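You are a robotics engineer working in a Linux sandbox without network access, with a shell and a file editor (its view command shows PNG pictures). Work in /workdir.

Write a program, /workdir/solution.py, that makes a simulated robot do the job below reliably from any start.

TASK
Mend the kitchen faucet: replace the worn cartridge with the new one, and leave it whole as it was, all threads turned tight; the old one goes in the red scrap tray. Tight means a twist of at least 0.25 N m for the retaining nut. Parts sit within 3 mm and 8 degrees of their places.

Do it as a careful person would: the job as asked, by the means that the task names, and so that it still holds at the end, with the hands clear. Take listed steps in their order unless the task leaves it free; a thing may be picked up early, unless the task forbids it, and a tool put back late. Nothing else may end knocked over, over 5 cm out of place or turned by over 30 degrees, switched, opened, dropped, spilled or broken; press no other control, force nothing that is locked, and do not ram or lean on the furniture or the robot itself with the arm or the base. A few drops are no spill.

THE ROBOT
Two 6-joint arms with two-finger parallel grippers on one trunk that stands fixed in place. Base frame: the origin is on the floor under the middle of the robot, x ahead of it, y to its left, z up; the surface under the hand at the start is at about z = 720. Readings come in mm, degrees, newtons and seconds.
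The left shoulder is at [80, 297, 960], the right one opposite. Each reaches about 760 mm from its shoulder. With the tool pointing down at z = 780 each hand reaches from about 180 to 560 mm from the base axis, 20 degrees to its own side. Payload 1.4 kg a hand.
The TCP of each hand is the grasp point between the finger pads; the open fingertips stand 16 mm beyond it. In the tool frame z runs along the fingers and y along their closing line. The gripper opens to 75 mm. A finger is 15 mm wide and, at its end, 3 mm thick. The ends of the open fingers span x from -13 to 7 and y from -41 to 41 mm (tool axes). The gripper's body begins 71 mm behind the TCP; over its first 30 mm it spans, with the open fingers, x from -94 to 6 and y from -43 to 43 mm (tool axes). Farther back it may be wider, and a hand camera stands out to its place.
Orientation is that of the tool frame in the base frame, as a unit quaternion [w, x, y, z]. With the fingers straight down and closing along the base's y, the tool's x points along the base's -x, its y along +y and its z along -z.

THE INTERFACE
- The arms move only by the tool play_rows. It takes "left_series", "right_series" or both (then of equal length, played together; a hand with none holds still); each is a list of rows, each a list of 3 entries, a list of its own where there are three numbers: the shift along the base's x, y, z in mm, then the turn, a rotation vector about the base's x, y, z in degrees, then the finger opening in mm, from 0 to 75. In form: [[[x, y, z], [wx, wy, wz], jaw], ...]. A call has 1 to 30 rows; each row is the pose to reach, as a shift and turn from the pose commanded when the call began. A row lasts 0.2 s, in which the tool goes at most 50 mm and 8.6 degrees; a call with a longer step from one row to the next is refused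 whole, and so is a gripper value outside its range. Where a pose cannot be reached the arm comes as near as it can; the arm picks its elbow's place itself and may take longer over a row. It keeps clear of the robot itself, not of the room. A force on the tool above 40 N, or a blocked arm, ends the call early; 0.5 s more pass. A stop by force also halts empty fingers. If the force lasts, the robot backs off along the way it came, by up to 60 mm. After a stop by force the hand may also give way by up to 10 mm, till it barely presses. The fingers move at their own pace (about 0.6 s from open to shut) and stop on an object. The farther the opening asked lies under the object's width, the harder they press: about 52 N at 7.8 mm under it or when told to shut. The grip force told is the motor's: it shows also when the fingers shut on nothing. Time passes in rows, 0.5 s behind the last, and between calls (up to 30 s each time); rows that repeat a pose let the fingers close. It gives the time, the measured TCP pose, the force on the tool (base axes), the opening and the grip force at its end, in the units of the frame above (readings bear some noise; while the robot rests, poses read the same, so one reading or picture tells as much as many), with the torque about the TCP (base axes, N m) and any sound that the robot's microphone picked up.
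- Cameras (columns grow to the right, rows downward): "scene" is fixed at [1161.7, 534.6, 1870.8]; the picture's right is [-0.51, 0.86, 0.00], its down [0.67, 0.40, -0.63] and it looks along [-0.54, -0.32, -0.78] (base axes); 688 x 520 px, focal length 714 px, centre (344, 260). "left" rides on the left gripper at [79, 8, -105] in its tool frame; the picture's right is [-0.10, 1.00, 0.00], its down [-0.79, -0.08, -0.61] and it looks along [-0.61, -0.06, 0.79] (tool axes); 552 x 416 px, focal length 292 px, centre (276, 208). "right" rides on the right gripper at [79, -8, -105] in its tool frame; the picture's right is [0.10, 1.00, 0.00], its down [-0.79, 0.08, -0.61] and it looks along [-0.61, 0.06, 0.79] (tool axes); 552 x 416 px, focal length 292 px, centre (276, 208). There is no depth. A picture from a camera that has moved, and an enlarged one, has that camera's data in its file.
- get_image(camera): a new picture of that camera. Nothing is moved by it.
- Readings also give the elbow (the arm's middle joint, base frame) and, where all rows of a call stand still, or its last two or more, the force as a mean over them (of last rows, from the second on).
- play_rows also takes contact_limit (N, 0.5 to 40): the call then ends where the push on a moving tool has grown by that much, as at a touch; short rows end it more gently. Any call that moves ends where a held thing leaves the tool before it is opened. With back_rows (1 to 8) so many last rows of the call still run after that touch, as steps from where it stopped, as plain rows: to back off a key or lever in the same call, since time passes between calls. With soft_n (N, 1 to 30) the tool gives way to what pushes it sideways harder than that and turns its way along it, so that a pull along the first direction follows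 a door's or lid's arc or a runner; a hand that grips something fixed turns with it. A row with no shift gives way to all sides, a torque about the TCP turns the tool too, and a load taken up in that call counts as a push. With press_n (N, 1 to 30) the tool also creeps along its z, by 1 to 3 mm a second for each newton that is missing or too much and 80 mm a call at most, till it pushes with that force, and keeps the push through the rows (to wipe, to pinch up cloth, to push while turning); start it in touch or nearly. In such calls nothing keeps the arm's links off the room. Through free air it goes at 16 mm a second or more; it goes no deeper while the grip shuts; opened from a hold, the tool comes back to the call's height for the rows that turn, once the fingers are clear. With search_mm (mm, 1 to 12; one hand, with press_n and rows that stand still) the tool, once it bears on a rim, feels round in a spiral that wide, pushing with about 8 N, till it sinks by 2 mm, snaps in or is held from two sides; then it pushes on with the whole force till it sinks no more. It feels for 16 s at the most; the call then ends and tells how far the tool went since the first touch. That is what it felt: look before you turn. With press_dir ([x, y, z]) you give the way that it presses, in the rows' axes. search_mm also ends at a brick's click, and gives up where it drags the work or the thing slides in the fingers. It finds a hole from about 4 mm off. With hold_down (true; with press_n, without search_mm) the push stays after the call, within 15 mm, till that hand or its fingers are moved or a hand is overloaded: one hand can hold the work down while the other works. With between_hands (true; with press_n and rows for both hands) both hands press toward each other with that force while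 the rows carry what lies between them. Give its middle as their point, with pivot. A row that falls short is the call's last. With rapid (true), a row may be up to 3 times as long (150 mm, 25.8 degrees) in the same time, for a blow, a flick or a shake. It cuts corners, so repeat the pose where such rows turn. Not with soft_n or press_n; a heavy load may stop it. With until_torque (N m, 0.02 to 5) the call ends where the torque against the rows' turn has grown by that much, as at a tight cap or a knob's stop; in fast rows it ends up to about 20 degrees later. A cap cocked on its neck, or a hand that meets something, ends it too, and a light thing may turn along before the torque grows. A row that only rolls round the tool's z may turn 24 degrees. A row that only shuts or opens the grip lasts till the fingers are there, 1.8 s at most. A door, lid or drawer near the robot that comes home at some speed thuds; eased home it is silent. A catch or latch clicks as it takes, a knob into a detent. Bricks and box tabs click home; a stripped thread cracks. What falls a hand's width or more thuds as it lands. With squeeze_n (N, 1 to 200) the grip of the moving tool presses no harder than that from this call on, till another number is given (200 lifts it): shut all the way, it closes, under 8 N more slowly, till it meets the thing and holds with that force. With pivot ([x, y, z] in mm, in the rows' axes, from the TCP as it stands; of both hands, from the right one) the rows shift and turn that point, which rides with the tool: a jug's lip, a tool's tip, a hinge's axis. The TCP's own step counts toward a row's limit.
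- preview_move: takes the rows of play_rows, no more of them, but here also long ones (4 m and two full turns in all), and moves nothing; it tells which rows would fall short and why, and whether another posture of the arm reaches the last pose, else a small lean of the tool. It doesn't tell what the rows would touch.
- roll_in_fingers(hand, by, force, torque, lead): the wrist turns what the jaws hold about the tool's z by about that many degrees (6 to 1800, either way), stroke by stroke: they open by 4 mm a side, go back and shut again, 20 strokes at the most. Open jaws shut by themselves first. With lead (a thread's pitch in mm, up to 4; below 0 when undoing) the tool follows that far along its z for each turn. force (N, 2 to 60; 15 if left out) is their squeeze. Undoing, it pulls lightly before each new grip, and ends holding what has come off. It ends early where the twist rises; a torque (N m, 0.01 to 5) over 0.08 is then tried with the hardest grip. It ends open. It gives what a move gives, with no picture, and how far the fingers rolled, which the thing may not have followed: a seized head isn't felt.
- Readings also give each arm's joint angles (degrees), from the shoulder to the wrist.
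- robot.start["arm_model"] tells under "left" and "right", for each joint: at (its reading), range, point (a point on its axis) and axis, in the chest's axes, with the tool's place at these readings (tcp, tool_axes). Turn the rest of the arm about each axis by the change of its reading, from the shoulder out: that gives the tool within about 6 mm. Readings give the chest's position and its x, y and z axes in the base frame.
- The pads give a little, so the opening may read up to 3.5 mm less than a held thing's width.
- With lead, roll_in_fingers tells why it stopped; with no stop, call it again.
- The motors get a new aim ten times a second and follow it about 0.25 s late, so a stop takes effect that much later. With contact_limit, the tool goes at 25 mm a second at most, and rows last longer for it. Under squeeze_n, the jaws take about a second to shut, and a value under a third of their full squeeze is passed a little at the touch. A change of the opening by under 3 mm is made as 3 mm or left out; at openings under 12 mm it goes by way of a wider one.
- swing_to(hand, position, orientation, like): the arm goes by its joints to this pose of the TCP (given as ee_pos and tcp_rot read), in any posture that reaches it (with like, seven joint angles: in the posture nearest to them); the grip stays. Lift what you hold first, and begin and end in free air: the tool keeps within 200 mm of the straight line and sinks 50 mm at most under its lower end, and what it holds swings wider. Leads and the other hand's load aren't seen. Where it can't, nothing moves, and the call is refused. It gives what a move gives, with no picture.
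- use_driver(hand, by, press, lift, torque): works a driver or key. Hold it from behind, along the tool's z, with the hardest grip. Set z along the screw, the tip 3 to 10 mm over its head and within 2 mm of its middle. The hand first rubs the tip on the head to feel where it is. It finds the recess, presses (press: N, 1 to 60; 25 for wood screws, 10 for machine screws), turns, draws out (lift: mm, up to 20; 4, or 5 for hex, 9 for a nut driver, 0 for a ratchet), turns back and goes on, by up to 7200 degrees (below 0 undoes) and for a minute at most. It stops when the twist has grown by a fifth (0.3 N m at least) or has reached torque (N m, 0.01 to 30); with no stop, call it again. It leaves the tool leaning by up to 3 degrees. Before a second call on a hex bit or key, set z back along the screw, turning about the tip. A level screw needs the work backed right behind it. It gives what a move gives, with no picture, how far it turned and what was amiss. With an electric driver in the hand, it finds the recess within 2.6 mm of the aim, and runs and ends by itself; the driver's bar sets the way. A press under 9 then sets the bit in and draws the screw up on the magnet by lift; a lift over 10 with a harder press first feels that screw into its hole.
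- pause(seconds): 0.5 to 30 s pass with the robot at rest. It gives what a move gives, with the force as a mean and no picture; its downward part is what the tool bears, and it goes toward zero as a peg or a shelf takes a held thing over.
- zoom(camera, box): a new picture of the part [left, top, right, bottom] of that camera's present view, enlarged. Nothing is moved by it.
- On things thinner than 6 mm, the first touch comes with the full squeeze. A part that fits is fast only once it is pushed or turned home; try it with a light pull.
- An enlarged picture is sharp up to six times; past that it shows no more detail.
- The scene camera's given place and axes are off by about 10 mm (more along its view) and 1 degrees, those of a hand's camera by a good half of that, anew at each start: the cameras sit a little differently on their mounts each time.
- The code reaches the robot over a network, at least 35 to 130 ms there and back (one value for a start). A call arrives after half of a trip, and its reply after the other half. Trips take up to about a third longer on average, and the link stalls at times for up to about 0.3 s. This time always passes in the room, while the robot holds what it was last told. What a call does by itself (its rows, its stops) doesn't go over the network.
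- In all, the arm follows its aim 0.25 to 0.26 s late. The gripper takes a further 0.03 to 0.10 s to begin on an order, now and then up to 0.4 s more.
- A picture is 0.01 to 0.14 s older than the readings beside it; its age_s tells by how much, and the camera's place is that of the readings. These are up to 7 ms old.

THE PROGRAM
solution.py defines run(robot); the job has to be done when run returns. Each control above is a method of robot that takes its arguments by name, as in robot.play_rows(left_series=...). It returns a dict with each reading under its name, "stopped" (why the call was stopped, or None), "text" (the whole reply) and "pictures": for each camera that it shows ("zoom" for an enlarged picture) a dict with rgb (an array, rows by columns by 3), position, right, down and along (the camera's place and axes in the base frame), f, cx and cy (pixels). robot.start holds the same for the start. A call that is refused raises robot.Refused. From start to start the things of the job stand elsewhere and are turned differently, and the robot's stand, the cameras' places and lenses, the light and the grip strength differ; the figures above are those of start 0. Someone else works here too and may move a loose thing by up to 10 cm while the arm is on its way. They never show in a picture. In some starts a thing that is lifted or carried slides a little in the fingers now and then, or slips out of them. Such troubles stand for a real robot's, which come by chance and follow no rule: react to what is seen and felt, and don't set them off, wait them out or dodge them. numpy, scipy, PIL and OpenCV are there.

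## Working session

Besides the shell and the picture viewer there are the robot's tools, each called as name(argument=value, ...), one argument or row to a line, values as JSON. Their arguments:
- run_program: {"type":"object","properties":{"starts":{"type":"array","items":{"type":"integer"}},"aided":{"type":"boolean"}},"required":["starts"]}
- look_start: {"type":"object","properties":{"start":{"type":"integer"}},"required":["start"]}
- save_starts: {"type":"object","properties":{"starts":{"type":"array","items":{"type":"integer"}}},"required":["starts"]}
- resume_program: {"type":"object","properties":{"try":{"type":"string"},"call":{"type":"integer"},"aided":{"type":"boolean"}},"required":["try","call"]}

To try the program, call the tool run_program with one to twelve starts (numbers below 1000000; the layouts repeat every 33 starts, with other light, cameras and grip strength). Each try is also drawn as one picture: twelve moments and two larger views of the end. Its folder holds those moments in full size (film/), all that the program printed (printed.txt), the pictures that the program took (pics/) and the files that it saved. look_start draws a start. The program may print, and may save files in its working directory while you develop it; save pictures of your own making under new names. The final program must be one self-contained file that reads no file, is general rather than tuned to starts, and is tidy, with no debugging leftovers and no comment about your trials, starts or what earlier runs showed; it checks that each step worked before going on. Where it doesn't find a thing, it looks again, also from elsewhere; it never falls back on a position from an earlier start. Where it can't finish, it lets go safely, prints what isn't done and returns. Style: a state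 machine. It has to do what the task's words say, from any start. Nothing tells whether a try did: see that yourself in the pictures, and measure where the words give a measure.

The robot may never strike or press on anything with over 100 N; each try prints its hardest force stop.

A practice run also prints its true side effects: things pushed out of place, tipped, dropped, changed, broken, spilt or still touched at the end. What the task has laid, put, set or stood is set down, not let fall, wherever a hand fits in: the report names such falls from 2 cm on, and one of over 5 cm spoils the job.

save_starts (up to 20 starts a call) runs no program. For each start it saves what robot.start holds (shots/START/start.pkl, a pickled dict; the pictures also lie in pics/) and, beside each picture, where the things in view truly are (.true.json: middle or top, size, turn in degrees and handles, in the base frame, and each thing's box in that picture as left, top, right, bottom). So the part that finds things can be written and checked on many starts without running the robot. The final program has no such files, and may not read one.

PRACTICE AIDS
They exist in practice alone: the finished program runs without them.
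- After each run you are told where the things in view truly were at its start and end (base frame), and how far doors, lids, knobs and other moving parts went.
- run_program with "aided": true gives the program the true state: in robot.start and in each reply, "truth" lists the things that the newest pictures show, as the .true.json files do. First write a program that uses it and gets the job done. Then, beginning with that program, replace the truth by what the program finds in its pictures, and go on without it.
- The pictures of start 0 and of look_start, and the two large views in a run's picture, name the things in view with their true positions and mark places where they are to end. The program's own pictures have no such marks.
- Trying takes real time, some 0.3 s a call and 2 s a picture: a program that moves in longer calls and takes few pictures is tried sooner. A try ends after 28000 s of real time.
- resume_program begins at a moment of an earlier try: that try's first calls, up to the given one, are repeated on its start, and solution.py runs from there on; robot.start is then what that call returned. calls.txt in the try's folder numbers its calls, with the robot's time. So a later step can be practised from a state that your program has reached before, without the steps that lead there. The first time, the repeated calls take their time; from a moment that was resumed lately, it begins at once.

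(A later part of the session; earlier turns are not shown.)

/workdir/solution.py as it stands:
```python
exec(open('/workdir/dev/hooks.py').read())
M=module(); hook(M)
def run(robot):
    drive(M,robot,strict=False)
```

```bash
        self.state, self.part, self.purpose, self.goal = State.PARK_RIGHT_ARM, None, None, None
        self.failed, self.troubles, self.takes = None, [], 0
        self.take_anew = self.fast = False

    def run(self):
        while self.state is not State.END:
            self.advance()

    def advance(self):
        try:
            self.state = getattr(self, self.state.name.lower())()
        except (Trouble, ValueError, self.robot.Refused) as trouble:
            self.troubles.append(trouble)
            if self.scene.held:
                self.scene.held.frame = self.scene.held_frame
                if isinstance(trouble, Slipped):
                    self.scene.held.lost, self.scene.held = True, None
            if self.state is not State.RECOVER:
                self.failed = self.state
            self.state = State.RECOVER if len(self.troubles) <= self.TRIES else State.GIVE_UP

    # ---- getting ready

    def park_right_arm(self):
        here = tool_reading(self.arm.reply, "right")
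        rows = as_rows(here, between(here, hand_pose([240, -400, 1020], -35, 15), 35, 7), WIDE_OPEN)
        self.arm.reply = self.robot.play_rows(right_series=rows)
        if self.arm.reply["right_ee_pos"][1] > -330:
            raise Trouble("the right arm does not get out of the way")
        return State.CALIBRATE

    def calibrate(self):
        self.scene.calibrate()
        return State.SURVEY

    def survey(self):
        self.scene.survey()
        return State.NEXT_STEP

    def next_step(self):
        self.troubles, self.takes = [], 0
        if not self.steps:
            return State.FINISH
        self.part, self.purpose = self.steps[0]
        if self.purpose is State.SCRAP:
            self.scene.overlook(self.scene.tray.frame[:3, 3])
            self.scene.find(self.scene.tray, by_colour=True)
        return State.TAKE

    # ---- picking up

    def take(self):
        arm, scene, part = self.arm, self.scene, self.part
        self.takes, self.fast, self.take_anew = self.takes + 1, False, part.fallen
        if self.takes > self.TRIES:
            raise Trouble(f"the {part.name} does not stay where it belongs")
        goal = {State.MOUNT: part.seat, State.SCRAP: scene.tray.frame}.get(self.purpose)
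        (grasp, width), before = self.planner.grasp(part, goal), part.frame
        arm.opening = opening_for(width)
        scene.travel(stand_off(before @ grasp))
        for near in (False, True):
            if not scene.see(part):
                raise Trouble(f"the {part.name} is not where it was")
            if part.fallen or not part.keyed:
                grasp = inv(part.frame) @ shifted(before @ grasp, (part.frame - before)[:3] @ [*part.middle * UP, 1]) \
                    if part.fallen else grasp
            elif norm(turn_vector(part.frame[:3, :3] @ before[:3, :3].T)) > 20:
                arm.move(stand_off(before @ grasp))
                return State.TAKE
            before, tool = part.frame, part.frame @ grasp
            if not near and not arm.move(stand_off(tool), tool @ pose(-3 * UP), step=10, contact_limit=12):
                raise Trouble(f"the fingers met something on their way to the {part.name}")
        for rise in (0, 1.5, 3):
            arm.settle(shifted(tool, rise * UP), 1.2, tries=4)
            if scene.grip(part, width):
                return State.UNSCREW if part is scene.nut and part.on_faucet else State.LIFT
            if arm.gap < width:
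                break
            arm.grip(opening_for(width))
        raise Trouble(f"the fingers have not got the {part.name}")

    def unscrew(self):
        arm = self.arm
        sweep = self.planner.sweep(self.part)
        for _ in range(60 // (len(sweep) - 1)):
            self.regrip(sweep[0])
            arm.move(*sweep[1:], twist=7.9)
            level = arm.tool[2, 3]
            arm.nudge(7 * UP, step=2)
            if arm.tool[2, 3] > level + 3.2:
                return State.LIFT
        raise Trouble("the nut does not come off")

    def regrip(self, tool):
        """Lets go of the nut, goes round it to a new pose and takes it again."""
        arm, scene, nut = self.arm, self.scene, self.part
        scene.let_go()
        arm.move(tool)
        arm.settle(tool, 2.0, tries=2)
        nut.frame = upright(nut.seat[:3, 3] + 3 * UP, hand_angles(arm.tool)[0])
        if not scene.grip(nut, nut.width):
            raise Trouble("the fingers have not got the nut")

    def lift(self):
        arm, part = self.arm, self.part
        if part.on_faucet:
            if not arm.nudge(max(part.clear - (arm.aim @ inv(self.scene.grasp))[2, 3], 0) * UP, step=4):
                raise Trouble(f"the {part.name} does not come off")
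        else:
            arm.nudge(25 * UP, step=8)
        self.scene.see_held()
        return State.PUT_ASIDE if self.take_anew else self.purpose

    # ---- putting down

    def set_down(self, goal):
        arm, scene = self.arm, self.scene
        scene.see_held()
        arm.move(shifted(goal, 8 * UP) @ scene.grasp, step=8, contact_limit=12)
        for _ in range(3):
            arm.press([goal @ scene.grasp] * 15, 3)
            if (arm.tool - goal @ scene.grasp)[2, 3] < 3.5:
                return State.RELEASE
        raise Trouble(f"something is under the {scene.held.name}")

    def put_aside(self):
        goal = self.planner.parking()
        self.scene.travel(shifted(goal, 45 * UP) @ self.scene.grasp)
        self.scene.check_free(goal)
        return self.set_down(goal)

    def scrap(self):
        scene, tray = self.scene, self.scene.tray
        goal = self.planner.turned(shifted(tray.frame, TRAY_FLOOR * UP))
        if goal is None:
            return State.PUT_ASIDE
        scene.travel(shifted(goal, 55 * UP) @ scene.grasp)
        if not scene.see(tray):
            scene.find(tray, by_colour=True)
            raise Trouble("the scrap tray is not where it was")
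        goal[:2, 3] = tray.frame[:2, 3]
        self.arm.move(shifted(goal, 50 * UP) @ scene.grasp)
        self.fast = True
        return self.set_down(goal)

    # ---- mounting

    def mount(self):
        """Starts the part in its close fit: aslant, so that it finds the middle by itself."""
        arm, scene, part = self.arm, self.scene, self.part
        self.goal, arm.snapped = self.planner.turned(part.seat), False
        if self.goal is None:
            return State.PUT_ASIDE
        scene.travel(self.tool_at(part.clear))
        if not scene.see_held():
            raise Trouble(f"the {part.name} cannot be made out in the fingers")
        arm.settle(self.tool_at(part.clear - 3), 1.5)
        way = along(hand_angles(arm.tool)[0]) * (-1 if part is scene.new else 1)
        for _ in range(5):
            arm.move(self.tool_at(part.entry + 5, -2.5 * way, 6), step=5, contact_limit=8)
            scene.see_held()
            arm.settle(self.tool_at(part.entry + 5, -2.5 * way, 6), 1.5, tries=2)
            slides = np.interp(range(30), [5, 12, 20, 23], [-2.5, 2.5, 2.5, 0])
            slants = np.interp(range(30), [12, 20], [6, 0])
            arm.press([self.tool_at(part.entry, slide * way, slant) for slide, slant in zip(slides, slants)], 3)
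            scene.see_held()
            if part.frame[2, 3] < part.entry - 2.5:
                return State.PUSH_HOME
            arm.move(self.tool_at(part.entry + 9))
        raise Trouble(f"the {part.name} does not go on")

    def tool_at(self, height, aside=0.0, slant=0.0, twist=0.0):
        """The tool's pose when the held part is so high over the faucet, and so far off."""
        lean = turn(slant * along(hand_angles(self.goal @ self.scene.grasp)[0] - 90))
        return pose(aside + height * UP, lean @ turn(twist * UP) @ self.goal[:3, :3]) @ self.scene.grasp

    def push_home(self):
        """Works the part down with a wiggle, wider and firmer each time."""
        arm, scene, part = self.arm, self.scene, self.part
        home = part.seat[2, 3] + (6 if part is scene.nut else 0)
        for force, twist in ((3, 4), (3, 8), (4, 12), (6, 6), (9, 6), (12, 4), (None, None)):
            if part.frame[2, 3] < home + 1.6:
                self.fast = part not in (scene.nut, scene.dome)
                return {scene.nut: State.SCREW_ON, scene.dome: State.SNAP_ON}.get(part, State.RELEASE)
            if force:
                sizes = np.interp(range(30), [2, 8, 20, 25], [0, 1, 1, 0])
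                twists = (twist if part is scene.new else 4) * np.sin(np.arange(30) / 3)
                arm.press([self.tool_at(part.frame[2, 3], 1.8 * size * along(40.0 * row), 0, size * twists[row])
                           for row, size in enumerate(sizes)], force)
                scene.see_held()
        part.key_votes[0] -= 0.5
        raise Trouble(f"the {part.name} does not go home")

    def snap_on(self):
        for force in (8, 14, 20, 26, 30):
            if not self.arm.snapped:
                self.arm.press([self.tool_at(self.part.seat[2, 3])] * 12, force)
        if not self.arm.snapped:
            raise Trouble("the dome does not snap home")
        self.fast = True
        return State.RELEASE

    def screw_on(self):
        sweep = self.planner.sweep(self.part)[::-1]
        for _ in range(60 // (len(sweep) - 1)):
            self.regrip(sweep[0])
            if not self.arm.move(*shifted(sweep[1:], -2.5 * UP), twist=4.4, until_torque=0.25):
                return State.TIGHTEN
        raise Trouble("the nut does not come down")

    def tighten(self):
        """Twists the nut in small steps, till the hand at rest bears well over the twist that is asked."""
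        arm = self.arm
        self.part.frame = self.scene.held_frame
        self.regrip(self.planner.sweep(self.part)[-1])
        slack, start = np.clip(arm.twist, 0, 0.1), arm.aim
        for angle in np.arange(2, 30, 2):
            arm.follow([pose(rotation=turn(-angle * UP)) @ start] * 5)
            if arm.twist - slack > self.TIGHT:
                self.fast = True
                return State.RELEASE
        raise Trouble("the nut is not yet tight")

    # ---- ending a step

    def release(self):
        arm, scene, part = self.arm, self.scene, self.part
        scene.let_go()
        part.lost = not part.on_faucet and part.frame[2, :3] @ part.rests[0][0] < 0.99
        arm.move(stand_off(arm.aim), step=15)
        return State.CHECK

    def check(self):
        """Looks where the part is, and whether that ends the step."""
        scene, part = self.scene, self.part
        scene.find(part)
        if self.purpose is State.MOUNT:
            done = self.fast and part.seated
        elif self.purpose is State.SCRAP:
            done = (self.fast or self.troubles[2:]) and scene.in_tray(apply(part.frame, part.middle), -15)
        else:
            done = (not part.fallen and apply(part.frame, part.shape.points)[:, 2].min() < 8
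                    and not scene.in_tray(part.frame[:3, 3]) and (part is not scene.lever or self.mountable()))
        if not done:
            return State.TAKE
        self.steps.pop(0)
        return State.NEXT_STEP

    def recover(self):
        """Chooses where to take the work up again after a trouble."""
        if self.failed in (State.PARK_RIGHT_ARM, State.CALIBRATE, State.SURVEY, State.NEXT_STEP, State.FINISH):
            return self.failed
        if not self.scene.held:
            self.arm.grip(max(self.arm.opening, opening_for(self.part.width)))
            self.arm.move(stand_off(self.arm.aim), step=15)
            return State.CHECK
        if self.failed is State.TIGHTEN:
            return State.SCREW_ON
        if self.failed in (State.UNSCREW, State.SCREW_ON, State.RELEASE):
            return State.RELEASE
        self.take_anew |= self.failed in (State.MOUNT, State.PUSH_HOME, State.SNAP_ON)
        return State.LIFT

    # ---- ending the job

    def finish(self):
        self.scene.overlook(60 * UP)
        print("The faucet is mended, and the worn cartridge is in the scrap tray.")
        return State.END

    def give_up(self):
        """Sets down what is held, takes the hand away and tells what is left."""
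        arm, scene = self.arm, self.scene
        with suppress(Trouble, ValueError, self.robot.Refused):
            if scene.held and not (scene.held.on_faucet and scene.held.frame[2, 3] < scene.held.entry):
                self.put_aside()
        with suppress(Trouble, ValueError, self.robot.Refused):
            if scene.held:
                arm.nudge(-UP * max(scene.held_frame[2, 3], 0), step=5, contact_limit=6)
        with suppress(Trouble, ValueError, self.robot.Refused):
            arm.grip(opening_for(arm.gap))
            arm.nudge(UP * max(230 - arm.tool[2, 3], 0))
        print(f"Stopped, because {self.troubles[-1]}. Not done:")
        for part, purpose in self.steps:
            print("-", self.TASKS[purpose].format(part.name))
        return State.END


def run(robot):
    Job(robot).run()
E
python - <<'E'
exec(open('/workdir/dev/ed.py').read())
sub('i',' and (part is not scene.lever or self.mountable())','')
cut('i','        (grasp, width), before =','        for rise in (0, 1.5, 3)','''        grasp, width = self.planner.grasp(part, goal)
        arm.opening, tool = opening_for(width), part.frame @ grasp
        scene.travel(stand_off(tool))
        for near in (False, True):
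            before = part.frame
            if not scene.see(part):
                raise Trouble(f"the {part.name} is not where it was")
            change = turn_vector(part.frame[:3, :3] @ before[:3, :3].T)
            if part.fallen:
                tool = part.turned(pose((part.frame - before)[:3] @ [*part.middle * UP, 1]) @ before, change * UP) @ grasp
            elif norm(change) < 20:
                tool = part.frame @ grasp
            else:
                arm.move(stand_off(tool))
                return State.TAKE
            if not near and not arm.move(stand_off(tool), tool @ pose(-3 * UP), step=10, contact_limit=12):
                raise Trouble(f"the fingers met something on their way to the {part.name}")
            grasp = inv(part.frame) @ tool
''')
s=open('dev/hooks.py').read()
s=s.replace("fresh=M.make_parts()","fresh=M.Scene(job.arm).parts").replace("for k in ('frame',)}","for k in ('frame','lost','key_votes')}")
open('dev/hooks.py','w').write(s)
E
dev/sol.sh "strict=False"; python -m pyflakes $(ls -t /tmp/prog_*.py | head -1); cat tmp/plan.py | head -40
```

```text
exec(open('/workdir/dev/hooks.py').read())
M=module(); globals().update({k:v for k,v in vars(M).items() if not k.startswith('__')})
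class R: pass
for s in [int(a) for a in sys.argv[1:]] or range(20):
    r=R(); r.start=pickle.load(open(f'shots/{s}/start.pkl','rb'))
    T={t['name']:t for c in ('scene','left','right') for t in json.load(open(f'shots/{s}/pics/000_{c}.true.json'))['things']}
    F=np.r_[T['dome cover']['centre'][:2],720]
    a=Arm(r); S=Scene(a); P=Planner(S); a.model.fitted[:3]=F
    lever,dome,limit,nut,nylon,worn,new,tray=S.parts
    new.frame=upright(np.r_[T['new cartridge']['centre'][:2],720]-F,T['new cartridge']['yaw']-90)
    tray.frame=upright(np.r_[T['scrap tray']['centre'][:2],720]-F,T['scrap tray']['yaw'])
    G=S.GRID; x,y=G[...,0],G[...,1]
    L=T['faucet leaflet']; Lf=upright(np.r_[L['centre'][:2],720]-F,L['yaw']); q=apply(inv(Lf),G)
    paper=(abs(q[...,0])<210)&(abs(q[...,1])<96.5); q2=apply(inv(tray.frame),G)
    S.bare=(x>-220)&(y<200)&~((x>200)&(abs(y)<135))&~((abs(x)<78)&(abs(y)<64))&~(q[...,1]>-96.5)&~((abs(q2[...,0])<72)&(abs(q2[...,1])<56))&(norm(G-new.frame[:3,3],axis=2)>25)
    depth=4*ndimage.distance_transform_edt(paper)[::3,::3]
    S.leaflet=np.c_[G[::3,::3][depth>0,:2],np.minimum(2.75*depth[depth>0],265)-25,np.full((depth>0).sum(),6)]
    print('start',s,'F',F[:2],'new',new.frame[:2,3],T['new cartridge']['yaw'],'tray',tray.frame[:2,3]); t0=time.time()
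    def d(T,part,on): return '%s e%.0f c%.1f'%(hand_angles(T).round().astype(int)[:2].tolist(),a.model.ease([T])[0],P.effort(T[None],part,on)[0])
    def pick(part,goal):
        g=P.grasp(part,goal); S.held,S.grasp=part,g; return d(part.frame@g,part,part.on_faucet)
    def park(part):
        f=P.parking(); part.frame=f; S.held=None; return ' park %s %s'%(f[:2,3].round().astype(int).tolist(),d(f@S.grasp,part,False))
    try:
        for part in S.parts[:5]:
            if part is nut:
                w=P.sweep(nut); print('   sweep',d(w[0],nut,True),d(w[-1],nut,True))
            o=pick(part,None)+park(part)
            if part in(lever,nylon) or len(sys.argv)>1: print('  ',part.name,o)
        goal=shifted(tray.frame,4*UP); o=pick(worn,goal); f=P.turned(goal); print('   worn',o,d(f@S.grasp,worn,False)); worn.frame=f
        for part in [new]+S.parts[4::-1]:
            o=''
            for k in range(3):
                o+=' pick '+pick(part,part.seat); f=P.turned(part.seat)
                if f is not None: o+=' seat '+d(f@S.grasp,part,True); part.frame=f; break
                o+=park(part)
            if part in(new,lever) or len(sys.argv)>1: print('  ',part.name,o)
    except Trouble as e: print('   TROUBLE',e)
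    print('   t %.0f'%(time.time()-t0))
python3.13: No module named pyflakes
```

```bash
cd /workdir; ls; wc -l src/*.py; cat dev/hooks.py; cat dev/sol.sh; cat dev/ed.py
```

```text
dev
pics
runs
shots
solution.py
src
start0
tmp
  121 src/a_geometry.py
  136 src/b_model.py
  135 src/c_arm.py
  181 src/d_view.py
  166 src/e_track.py
  169 src/f_parts.py
  346 src/g_scene.py
  135 src/h_plan.py
  316 src/i_job.py
 1705 total
"""Dev wrapper: builds the program from src/, logs calls, keeps views, allows resuming."""
import json,sys,os,glob,pickle,types,time,traceback
import numpy as np, cv2
np.set_printoptions(precision=2, suppress=True, linewidth=220)
def build(): return ''.join(open(f).read() for f in sorted(glob.glob('/workdir/src/*.py')))
def module(text=None):
    M=types.ModuleType('prog'); sys.modules['prog']=M
    text=text or build(); open('/tmp/prog_%d.py'%os.getpid(),'w').write(text)
    exec(compile(text,'/tmp/prog_%d.py'%os.getpid(),'exec'),M.__dict__); return M
def log(*a):
    with open('log.txt','a') as f: print(*a,file=f)
class Proxy:
    def __init__(s,robot): s.r=robot; s.start=robot.start; s.Refused=robot.Refused; s.n=0; s.seen={}; s.truth={}
    def __getattr__(s,name):
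        f=getattr(s.r,name)
        def call(**kw):
            r=f(**kw); s.n+=1; s.kw=kw
            for t in r.get('truth') or []: s.truth[t['name']]=t
            return r
        return call
def callers():
    L=[f.name for f in traceback.extract_stack() if 'prog_' in f.filename or f.filename.endswith('solution.py')]
    return '/'.join([n for n in L if n not in('run','play','follow','move','nudge','<module>','<lambda>','<listcomp>','match','bring','travel')][-2:])
def hook(M):
    play=M.Arm.play
    def p(s,poses,**o):
        try: return play(s,poses,**o)
        finally:
            r=s.reply; T=s.tool; e=M.tool_reading(r)[:3,3]-poses[-1][:3,3]
            extra=[l[:60]+(l[60:] if "reach" in l else "") for l in r['text'].split('\n') if not l.startswith(('left_','right_','chest','t:','left joints'))]
            log('#%d %.0fs'%(s.robot.n,r['t']),callers(),'p',T[:3,3].round(1),M.hand_angles(T).round(1),'e',e.round(1),'F',r['left_ft_force'],'Mz',r['left_moment'][2],'gap',r['left_finger_gap'],*extra)
    M.Arm.play=p
    look=M.Arm.look; M.VIEWS=[]
    def l(s,*a,**k):
        v=look(s,*a,**k); v.n=s.robot.n
        M.VIEWS.append(dict(n=v.n,focal=v.focal,centre=v.centre,joints=v.joints,gap=v.gap,reading=v.reading,tool=v.tool,camera=v.camera,who=callers(),truth=dict(s.robot.truth)))
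        pickle.dump(M.VIEWS,open('views.pkl','wb')); return v
    M.Arm.look=l
    M.FITS=[]; tr=M.track
    def t(view,shape,frame,spread,others=(),*a,**k):
        t0=time.time(); fr,sc=tr(view,shape,frame,spread,others,*a,**k)
        P=M.visible_edges(view,shape,fr,others)[0]; M.FITS.append((view.n,view.pixels(P),sc,isinstance(shape,M.Group)))
        pickle.dump(M.FITS,open('fits.pkl','wb'))
        log('    fit@%d'%view.n,callers(),'group' if isinstance(shape,M.Group) else '',fr[:3,3].round(2),M.Rotation.from_matrix(fr[:3,:3]).as_euler('ZYX',degrees=True).round(1),'score %.2f n %d'%(sc,len(P)))
        return fr,sc
    M.track=t
def views(M,run,start='*'):
    d=glob.glob('/workdir/runs/%03d_start%s'%(run,start))[0]; V=pickle.load(open(d+'/views.pkl','rb'))
    fs=sorted([f for f in glob.glob(d+'/pics/*.png') if '/000_' not in f and ('left' in f or 'zoom' in f) and json.load(open(f[:-4]+'.json')).get('position',[0,0,1500])[2]<1300],key=lambda f:int(os.path.basename(f).split('_')[0]))[-len(V):]
    out=[]
    for v,f in zip(V,fs):
        o=M.View.__new__(M.View); o.__dict__.update(v); o.rgb=cv2.imread(f)[:,:,::-1].astype('f4'); o.file=f; o.smooth=cv2.GaussianBlur(o.rgb,(0,0),.7); o.fields={}; out.append(o)
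    return out

def old_views(M,run,gap=75):
    out=[]; mount=M.pose(np.array([79.5,7.75,-104.55])+[9.54,-3.15,-4.09],M.turn([.616,.476,.085])@M.turn([-28.45,-31.33,91.76]))
    for d in pickle.load(open(glob.glob('/workdir/runs/%03d*/data.pkl'%run)[0],'rb')):
        o=M.View.__new__(M.View); c=d['c']; o.rgb=c['rgb'].astype('f4'); o.smooth=cv2.GaussianBlur(o.rgb,(0,0),.7); o.fields={}
        o.focal=c['f']; o.centre=np.array([c['cx'],c['cy']]); o.gap=gap
        o.camera=M.pose(d['pose'][0]-[480,120,720],d['pose'][1]); o.tool=o.camera@np.linalg.inv(mount); out.append(o)
    return out
def overlay(M,v,items,text='',k=2,im=None):
    if im is None: im=cv2.resize(v.rgb[:,:,::-1].astype(np.uint8),None,fx=k,fy=k,interpolation=cv2.INTER_CUBIC)
    for i,(sh,fr,oth) in enumerate(items):
        P,_=M.visible_edges(v,sh,fr,oth)
        for u in v.pixels(P): cv2.circle(im,(int(u[0]*k*8-4),int(u[1]*k*8-4)),6*k,[(0,255,0),(255,0,255),(255,255,0)][i%3],-1,cv2.LINE_AA,3)
    cv2.putText(im,text,(5,16*k),0,.5*k,(0,255,255),k)
    return im
sys.path.insert(0,'/workdir/dev'); from mont import mont
def drive(M,robot,resume=None,stop=None,patch=None,strict=False):
    """Runs the job state by state; keeps a pickle at each state's start. resume=(try, call)."""
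    robot=Proxy(robot)
    if resume:
        job=pickle.load(open(sorted(glob.glob('/workdir/runs/%s/job_%04d_*.pkl'%resume))[-1],'rb')); robot.n=resume[1]
        job.robot=job.arm.robot=robot
        fresh=M.Scene(job.arm).parts
        for p,q in zip(job.scene.parts,fresh):
            keep={k:getattr(p,k) for k in ('frame','lost','key_votes')}; seat=p.seat; p.__dict__.update(q.__dict__); p.__dict__.update(keep)
    else: job=M.Job(robot)
    if patch: patch(job)
    k=0
    while job.state is not M.State.END:
        job.robot=job.arm.robot=None; k+=1
        pickle.dump(job,open('job_%04d_%03d.pkl'%(robot.n,k),'wb')); job.robot=job.arm.robot=robot
        log('== %d %s %s  [cpu %.0f]'%(robot.n,job.state.name,job.part.name if job.part else '',time.process_time()))
        if stop and stop(job): break
        n=len(job.troubles); job.advance()
        if len(job.troubles)>n:
            log('!! TROUBLE',repr(job.troubles[-1])); print('TROUBLE at call',robot.n,job.part.name if job.part else '',repr(job.troubles[-1]))
            if strict: break
    return job
#!/bin/bash
# sol.sh 'drive args'
cat > /workdir/solution.py <<X
exec(open('/workdir/dev/hooks.py').read())
M=module(); hook(M)
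def run(robot):
    drive(M,robot,$1)
X
cd /workdir; python -c "
exec(open('/workdir/dev/hooks.py').read()); M=module()"
def sub(f,a,b,cnt=1):
    f='/workdir/src/'+[x for x in __import__('os').listdir('/workdir/src') if x.startswith(f)][0]
    s=open(f).read(); assert a in s,(f,a); open(f,'w').write(s.replace(a,b,cnt))
def cut(f,start,end,new):
    f='/workdir/src/'+[x for x in __import__('os').listdir('/workdir/src') if x.startswith(f)][0]
    s=open(f).read(); a=s.index(start); b=s.index(end,a+1) if end else len(s); open(f,'w').write(s[:a]+new+s[b:])
```

```bash
cd /workdir; cat src/a_*.py src/b_*.py src/c_*.py
```

```text
"""Replaces the worn cartridge of the kitchen faucet, with the left arm and its camera.

Places are given in the faucet's frame: the origin lies on the table under the faucet's axis,
and the axes are those of the robot's base. Units are mm, degrees, N and N m.
A pose is a 4 x 4 matrix; a part's own frame has its origin in the middle of its underside.
"""
from collections import namedtuple
from contextlib import suppress
from enum import Enum
from itertools import product
from operator import attrgetter

import cv2
import numpy as np
from numpy.linalg import inv, norm
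from scipy import ndimage
from scipy.optimize import least_squares
from scipy.spatial.transform import Rotation

UP = np.array([0.0, 0.0, 1.0])
FINGERS_DOWN = np.diag([-1.0, 1.0, -1.0])
FINGERTIP = np.array([5.3, 0.0, 16.0])
PAD = np.array([1.0, 0.0, 11.0])
WIDE_OPEN = 75.0
BOARD_TOP = 18.0
BOARD_HOLES = np.array([[x, y, BOARD_TOP] for x in (-58, 58) for y in (-48, 48)])


class Trouble(Exception):
    """A step did not work."""


class Slipped(Trouble):
    """The held part has left the fingers."""


# ---------------------------------------------------------------- geometry

def turn(vector):
    return Rotation.from_rotvec(vector, degrees=True).as_matrix()


def turn_vector(rotation):
    return Rotation.from_matrix(rotation).as_rotvec(degrees=True)


def pose(position=(0, 0, 0), rotation=None):
    result = np.eye(4)
    result[:3, 3] = position
    if rotation is not None:
        result[:3, :3] = rotation
    return result


def upright(position, yaw=0.0):
    return pose(position, turn([0, 0, yaw]))


def shifted(frame, shift):
    return pose(shift) @ frame


def apply(frame, points):
    return np.asarray(points, float) @ frame[:3, :3].T + frame[:3, 3]


def unit(vectors):
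    return vectors / norm(vectors, axis=-1, keepdims=True)


def heading(vector):
    return np.degrees(np.arctan2(vector[1], vector[0]))


def along(angle):
    """Level unit vectors with these headings."""
    angle = np.radians(angle)
    return np.stack([np.cos(angle), np.sin(angle), 0 * angle], -1)


def wrapped(angle, period=360.0):
    return (angle + period / 2) % period - period / 2


def tilt_of(frame):
    return np.degrees(np.arccos(np.clip(frame[2, 2], -1, 1)))


def hand_pose(position, yaw, pitch, roll=0.0):
    """The tool pointing down, its fingers leaning toward the heading yaw by pitch."""
    rotation = Rotation.from_euler("ZYX", [yaw, -pitch, roll], degrees=True).as_matrix()
    return pose(position, rotation @ FINGERS_DOWN)


def hand_angles(tool):
    return Rotation.from_matrix(tool[..., :3, :3] @ FINGERS_DOWN).as_euler("ZYX", degrees=True) * [1, -1, 1]


def between(start, end, shift, twist):
    """Poses on the straight way to the end, at most so many mm and degrees apart."""
    line, vector = end[:3, 3] - start[:3, 3], turn_vector(end[:3, :3] @ start[:3, :3].T)
    count = int(max(norm(line) / shift, norm(vector) / twist)) + 1
    return [pose(start[:3, 3] + line * share, turn(vector * share) @ start[:3, :3])
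            for share in np.arange(1, count + 1) / count]


def as_rows(start, poses, opening):
    return [[(goal[:3, 3] - start[:3, 3]).tolist(), turn_vector(goal[:3, :3] @ start[:3, :3].T).tolist(),
             float(opening)] for goal in poses]


def tool_reading(reply, side="left"):
    w, x, y, z = reply[side + "_tcp_rot"]
    return pose(reply[side + "_ee_pos"], Rotation.from_quat([x, y, z, w]).as_matrix())


def camera_reading(picture):
    axes = np.array([picture["right"], picture["down"], picture["along"]], float).T
    return pose(picture["position"], Rotation.from_matrix(axes).as_matrix())


# ---------------------------------------------------------------- the arm's model

class ArmModel:
    """Kinematics of the left arm, and how its true pose differs from the one that is read.

    The unknowns are the faucet's place, each joint's offset and its sag under gravity, and the
    camera's seat on the hand. They are fitted to sightings of known points of the faucet.
    """

    JOINTS = [0, 1, 3, 4, 5, 6]
    MASSES = np.array([0, 0, 1.25, 0.95, 0.4, 0.45, 0.25])
    SPREAD = np.r_[300, 300, 20, [2.0] * 6, [0.3] * 6, [5.0] * 3, [0.5] * 3]
    BACKLASH = 0.15
    LEAST_ELBOW = 21.0

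    def __init__(self, start):
        model = start["arm_model"]["left"]
        chest = np.array(start["chest position"])
        self.zero = np.array(model["at"])[self.JOINTS]
        self.points = np.array(model["point"])[self.JOINTS] + chest
        self.axes = unit(np.array(model["axis"], float)[self.JOINTS])
        self.cross = np.cross(np.eye(3), self.axes[:, None])
        self.tool = pose(np.array(model["tcp"]) + chest,
                         Rotation.from_matrix(np.array(model["tool_axes"]).T).as_matrix())
        self.low, self.high = (np.array(model["range"], float)[self.JOINTS] + [2, -2]).T
        self.low[2] = self.LEAST_ELBOW
        self.picture = start["pictures"]["left"]
        self.read_mount = inv(tool_reading(start)) @ camera_reading(self.picture)
        self.guess = np.r_[0, 0, 720, np.zeros(18)]
        self.fitted = self.guess.copy()
        self.local = np.eye(4)

    @property
    def shoulder(self):
        return self.points[0] - self.fitted[:3]

    def chain(self, joints):
        """Tool poses, joint points and joint axes for rows of joint angles, in the base frame."""
        angles = np.radians(joints - self.zero)[:, :, None, None]
        turns = np.eye(3) + np.sin(angles) * self.cross + (1 - np.cos(angles)) * (self.cross @ self.cross)
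        link = np.tile(np.eye(4), (len(joints), 1, 1))
        step, points, axes = link.copy(), [], []
        for i, (point, axis) in enumerate(zip(self.points, self.axes)):
            points.append(link[:, :3, :3] @ point + link[:, :3, 3])
            axes.append(link[:, :3, :3] @ axis)
            step[:, :3, :3], step[:, :3, 3] = turns[:, i], point - turns[:, i] @ point
            link = link @ step
        return link @ self.tool, np.stack(points, 1), np.stack(axes, 1)

    def true_tools(self, joints, fitted=None):
        fitted = self.fitted if fitted is None else fitted
        tools, points, axes = self.chain(joints)
        lumps = np.concatenate([points, tools[:, None, :3, 3]], 1)
        masses = np.triu(np.tile(self.MASSES, (6, 1)), 1)
        moments = masses @ lumps - masses.sum(1)[:, None] * points
        torques = (axes * np.cross(moments, -9.81e-3 * UP)).sum(2)
        return self.local @ pose(-fitted[:3]) @ self.chain(joints + fitted[3:9] + fitted[9:15] * torques)[0]

    def corrected(self, joints, reading):
        """The true tool pose that goes with a read one."""
        return (self.true_tools(joints[None]) @ inv(self.chain(joints[None])[0]))[0] @ reading

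    def mount(self, fitted=None):
        fitted = self.fitted if fitted is None else fitted
        return shifted(self.read_mount, fitted[15:18]) @ pose(rotation=turn(fitted[18:21]))

    def solve(self, goals):
        """Joint angles that bring the tool nearest to each goal, and by how many mm they miss."""
        goals = np.asarray(goals)
        bearing = heading((goals[:, :3, 3] - self.shoulder).T)
        joints = np.tile([0.0, 40, 90, 30, 90, 0], (len(goals), 1))
        joints[:, 0] = -bearing
        joints[:, 5] = wrapped(heading(-goals[:, :3, 1].T) + 90 - bearing)
        for _ in range(40):
            joints = np.clip(joints, self.low, self.high)
            tools = self.true_tools(joints)
            twist = np.radians(turn_vector(goals[:, :3, :3] @ tools[:, :3, :3].transpose(0, 2, 1)))
            error = np.c_[goals[:, :3, 3] - tools[:, :3, 3], 200 * twist]
            read, points, axes = self.chain(joints)
            slopes = np.concatenate([np.cross(axes, read[:, None, :3, 3] - points), 200 * axes], 2)
            pull = (slopes @ error[..., None])[..., 0]
            slopes[(joints <= self.low) & (pull < 0) | (joints >= self.high) & (pull > 0)] = 0
            normal = slopes @ slopes.transpose(0, 2, 1) + np.eye(6)
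            step = np.degrees(np.linalg.solve(normal, slopes @ error[..., None]))[..., 0]
            if abs(step).max() < 0.002:
                break
            joints += step / np.maximum(1, abs(step).max(1, keepdims=True) / 20)
        return np.clip(joints, self.low, self.high), norm(error, axis=1)

    def ease(self, goals):
        """How far each pose keeps from the end of the arm's reach and roll, in degrees."""
        joints, miss = self.solve(goals)
        room = np.minimum(joints - self.low, self.high - joints).min(1)
        return np.where(miss < 0.5, room, -miss - 1)

    def viewpoints(self, target, distances, yaws, pitches):
        """Tool poses within easy reach, high over everything, whose camera sees the target."""
        poses, mount, bearing = [], self.mount(), heading(target - self.shoulder)
        for distance, yaw, pitch, side in product(distances, yaws, pitches, (0, -0.3, 0.3)):
            hand = hand_pose([0, 0, 0], bearing + yaw, pitch)
            poses.append(shifted(hand, target - apply(hand @ mount, distance * unit(np.array([side, -0.28, 1])))))
        poses = np.array(poses)
        return poses[(poses[:, 2, 3] > 185) & ((poses @ mount)[:, 1, 3] > -160) & (self.ease(poses) > 6)]

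    def misses(self, view, points, pixels, joints, fitted):
        """For rows of joint angles, how far the points would be seen from their pixels, in radians."""
        offset = inv(self.chain(view.joints[None])[0][0]) @ view.reading
        cameras = self.true_tools(joints, fitted) @ offset @ self.mount(fitted)
        seen = (points - cameras[:, None, :3, 3]) @ cameras[:, :3, :3]
        return (seen[..., :2] / seen[..., 2:] - (pixels - view.centre) / view.focal).reshape(len(joints), -1)

    def fit(self, sightings, tips=None):
        """Fits the unknowns to sightings, each a view, known points, and their pixels in the view.

        tips gives the fingertips' places in the tool's frame and their bearings from the camera.
        """
        whiteners = []
        for view, points, pixels in sightings:
            loose = view.joints + np.r_[np.zeros((1, 6)), self.BACKLASH * np.eye(6)]
            spread = self.misses(view, points, pixels, loose, self.fitted)
            spread = spread[1:] - spread[0]
            whiteners.append(inv(np.linalg.cholesky(spread.T @ spread + 4e-4 ** 2 * np.eye(pixels.size))))

        def residuals(fitted):
            seen = [whiten @ self.misses(*sighting, sighting[0].joints[None], fitted)[0]
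                    for whiten, sighting in zip(whiteners, sightings)]
            if tips:
                points = apply(inv(self.mount(fitted)), tips[0])
                seen.append((points[:, :2] / points[:, 2:] - tips[1]).ravel() / 7e-4)
            return np.concatenate(seen + [(fitted - self.guess) / self.SPREAD])

        rough = least_squares(residuals, self.fitted, x_scale=self.SPREAD, max_nfev=10)
        self.fitted = least_squares(residuals, rough.x, x_scale=self.SPREAD, max_nfev=10,
                                    loss="soft_l1", f_scale=3).x


# ---------------------------------------------------------------- moving the arm

class Arm:
    """Moves the left hand to true poses in the faucet's frame and takes its pictures."""

    def __init__(self, robot):
        self.robot = robot
        self.model = ArmModel(robot.start)
        self.reply = robot.start
        self.command = tool_reading(self.reply)
        self.opening = WIDE_OPEN
        self.holding = False
        self.snapped = False

    @property
    def joints(self):
        return np.array(self.reply["left_joint angles"])[ArmModel.JOINTS]

    @property
    def tool(self):
        return self.model.corrected(self.joints, tool_reading(self.reply))

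    @property
    def aim(self):
        """The true pose that is commanded now; the soft arm rests a little off it."""
        return self.model.corrected(self.joints, self.command)

    @property
    def gap(self):
        return self.reply["left_finger_gap"]

    @property
    def force(self):
        return np.array(self.reply["left_ft_force"])

    @property
    def twist(self):
        return self.reply["left_moment"][2]

    def play(self, poses, **options):
        """Plays read poses as rows. Returns whether they ran to their end."""
        for first in range(0, len(poses), 30):
            batch = poses[first:first + 30]
            self.reply = self.robot.play_rows(left_series=as_rows(self.command, batch, self.opening), **options)
            self.command, reading = batch[-1], tool_reading(self.reply)
            self.snapped |= "snap" in self.reply["text"]
            short = "out of reach" in self.reply["text"]
            if self.reply["stopped"]:
                self.command = reading
            elif "press_n" in options:
                self.command = shifted(self.command, UP * ((reading - self.command)[2, 3] - 2 - options["press_n"] / 3))
            if self.holding and self.gap < self.holding:
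                self.holding = False
                raise Slipped("a part slipped out of the fingers")
            if short:
                raise Trouble("the arm cannot get where it should")
            if self.reply["stopped"]:
                return False
        return True

    def follow(self, goals, **options):
        """Goes through true poses, one a row."""
        joints, miss = self.model.solve(goals)
        if miss[-1] > 3:
            raise Trouble("a place is out of reach")
        poses = [self.command]
        for goal in self.model.chain(joints)[0]:
            poses += between(poses[-1], goal, 49, 8.5)
        return self.play(poses[1:], **options)

    def move(self, *goals, step=35.0, twist=7.5, **options):
        """Goes straight to each goal in turn, by at most step mm and twist degrees a row."""
        rows, last = [], self.aim
        for goal in goals:
            shift, angles = goal[:3, 3] - last[:3, 3], hand_angles(last)
            change = hand_angles(goal) - angles
            count = int(max(norm(shift) / step, norm(change) / twist)) + 1
            rows += [hand_pose(last[:3, 3] + shift * share, *(angles + change * share))
                     for share in np.arange(1, count + 1) / count]
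            last = goal
        return self.follow(rows + [last], **options)

    def allow_for_lag(self, share):
        """Takes a share of the tool's lag as lasting, so that the next moves make up for it."""
        lag = tool_reading(self.reply) @ inv(self.command)
        place = self.command[:3, 3] + share * (apply(lag, self.command[:3, 3]) - self.command[:3, 3])
        self.command = pose(place, turn(share * turn_vector(lag[:3, :3])) @ self.command[:3, :3])

    def travel(self, goal, height):
        """Goes to a goal by way of a height that is clear of everything."""
        over = [shifted(end, UP * max(0.0, height - end[2, 3])) for end in (self.aim, goal)]
        if not self.move(*over, goal):
            raise Trouble("the hand met something on its way")
        self.allow_for_lag(0.4)

    def nudge(self, shift, **options):
        return self.move(shifted(self.aim, shift), **options)

    def settle(self, goal, within, tries=3):
        """Creeps up to a goal in free air."""
        for _ in range(tries):
            if norm((goal - self.tool)[:3, 3]) < within:
                break
            if norm((goal - self.aim)[:3, 3]) < within + 1:
                self.allow_for_lag(0.6)
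            if not self.move(goal, step=5):
                raise Trouble("the hand met something")

    def press(self, goals, force):
        """Goes through the poses while the tool sinks as far as a push of this force takes it."""
        level = UP * (self.aim - goals[0])[2, 3]
        return self.follow(shifted(np.array(goals), level), press_n=force, press_dir=[0, 0, -1])

    def grip(self, opening):
        self.opening, self.holding = opening, False
        self.play([self.command] * 4)

    def look(self, around=None, radius=45.0):
        """A picture from the hand; with points given, enlarged to show radius mm around them."""
        if around is None:
            picture = self.robot.get_image(camera="left")["pictures"]["left"]
        else:
            whole = self.model.picture
            size = np.array(whole["rgb"].shape[1::-1])
            seen = apply(inv(self.tool @ self.model.mount()), np.atleast_2d(around))
            pixels = seen[:, :2] / seen[:, 2:] * whole["f"] + [whole["cx"], whole["cy"]]
            margin = radius * whole["f"] / seen[:, 2:]
            low, high = (pixels - margin).min(0), (pixels + margin).max(0)
            extent = size * np.clip(((high - low) / size).max(), 1 / 6, 1)
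            corner = np.clip((low + high - extent) / 2, 0, size - extent)
            box = np.r_[corner, corner + extent].astype(int).tolist()
            picture = self.robot.zoom(camera="left", box=box)["pictures"]["zoom"]
        return View(picture, self.model, self.joints, self.gap)
```

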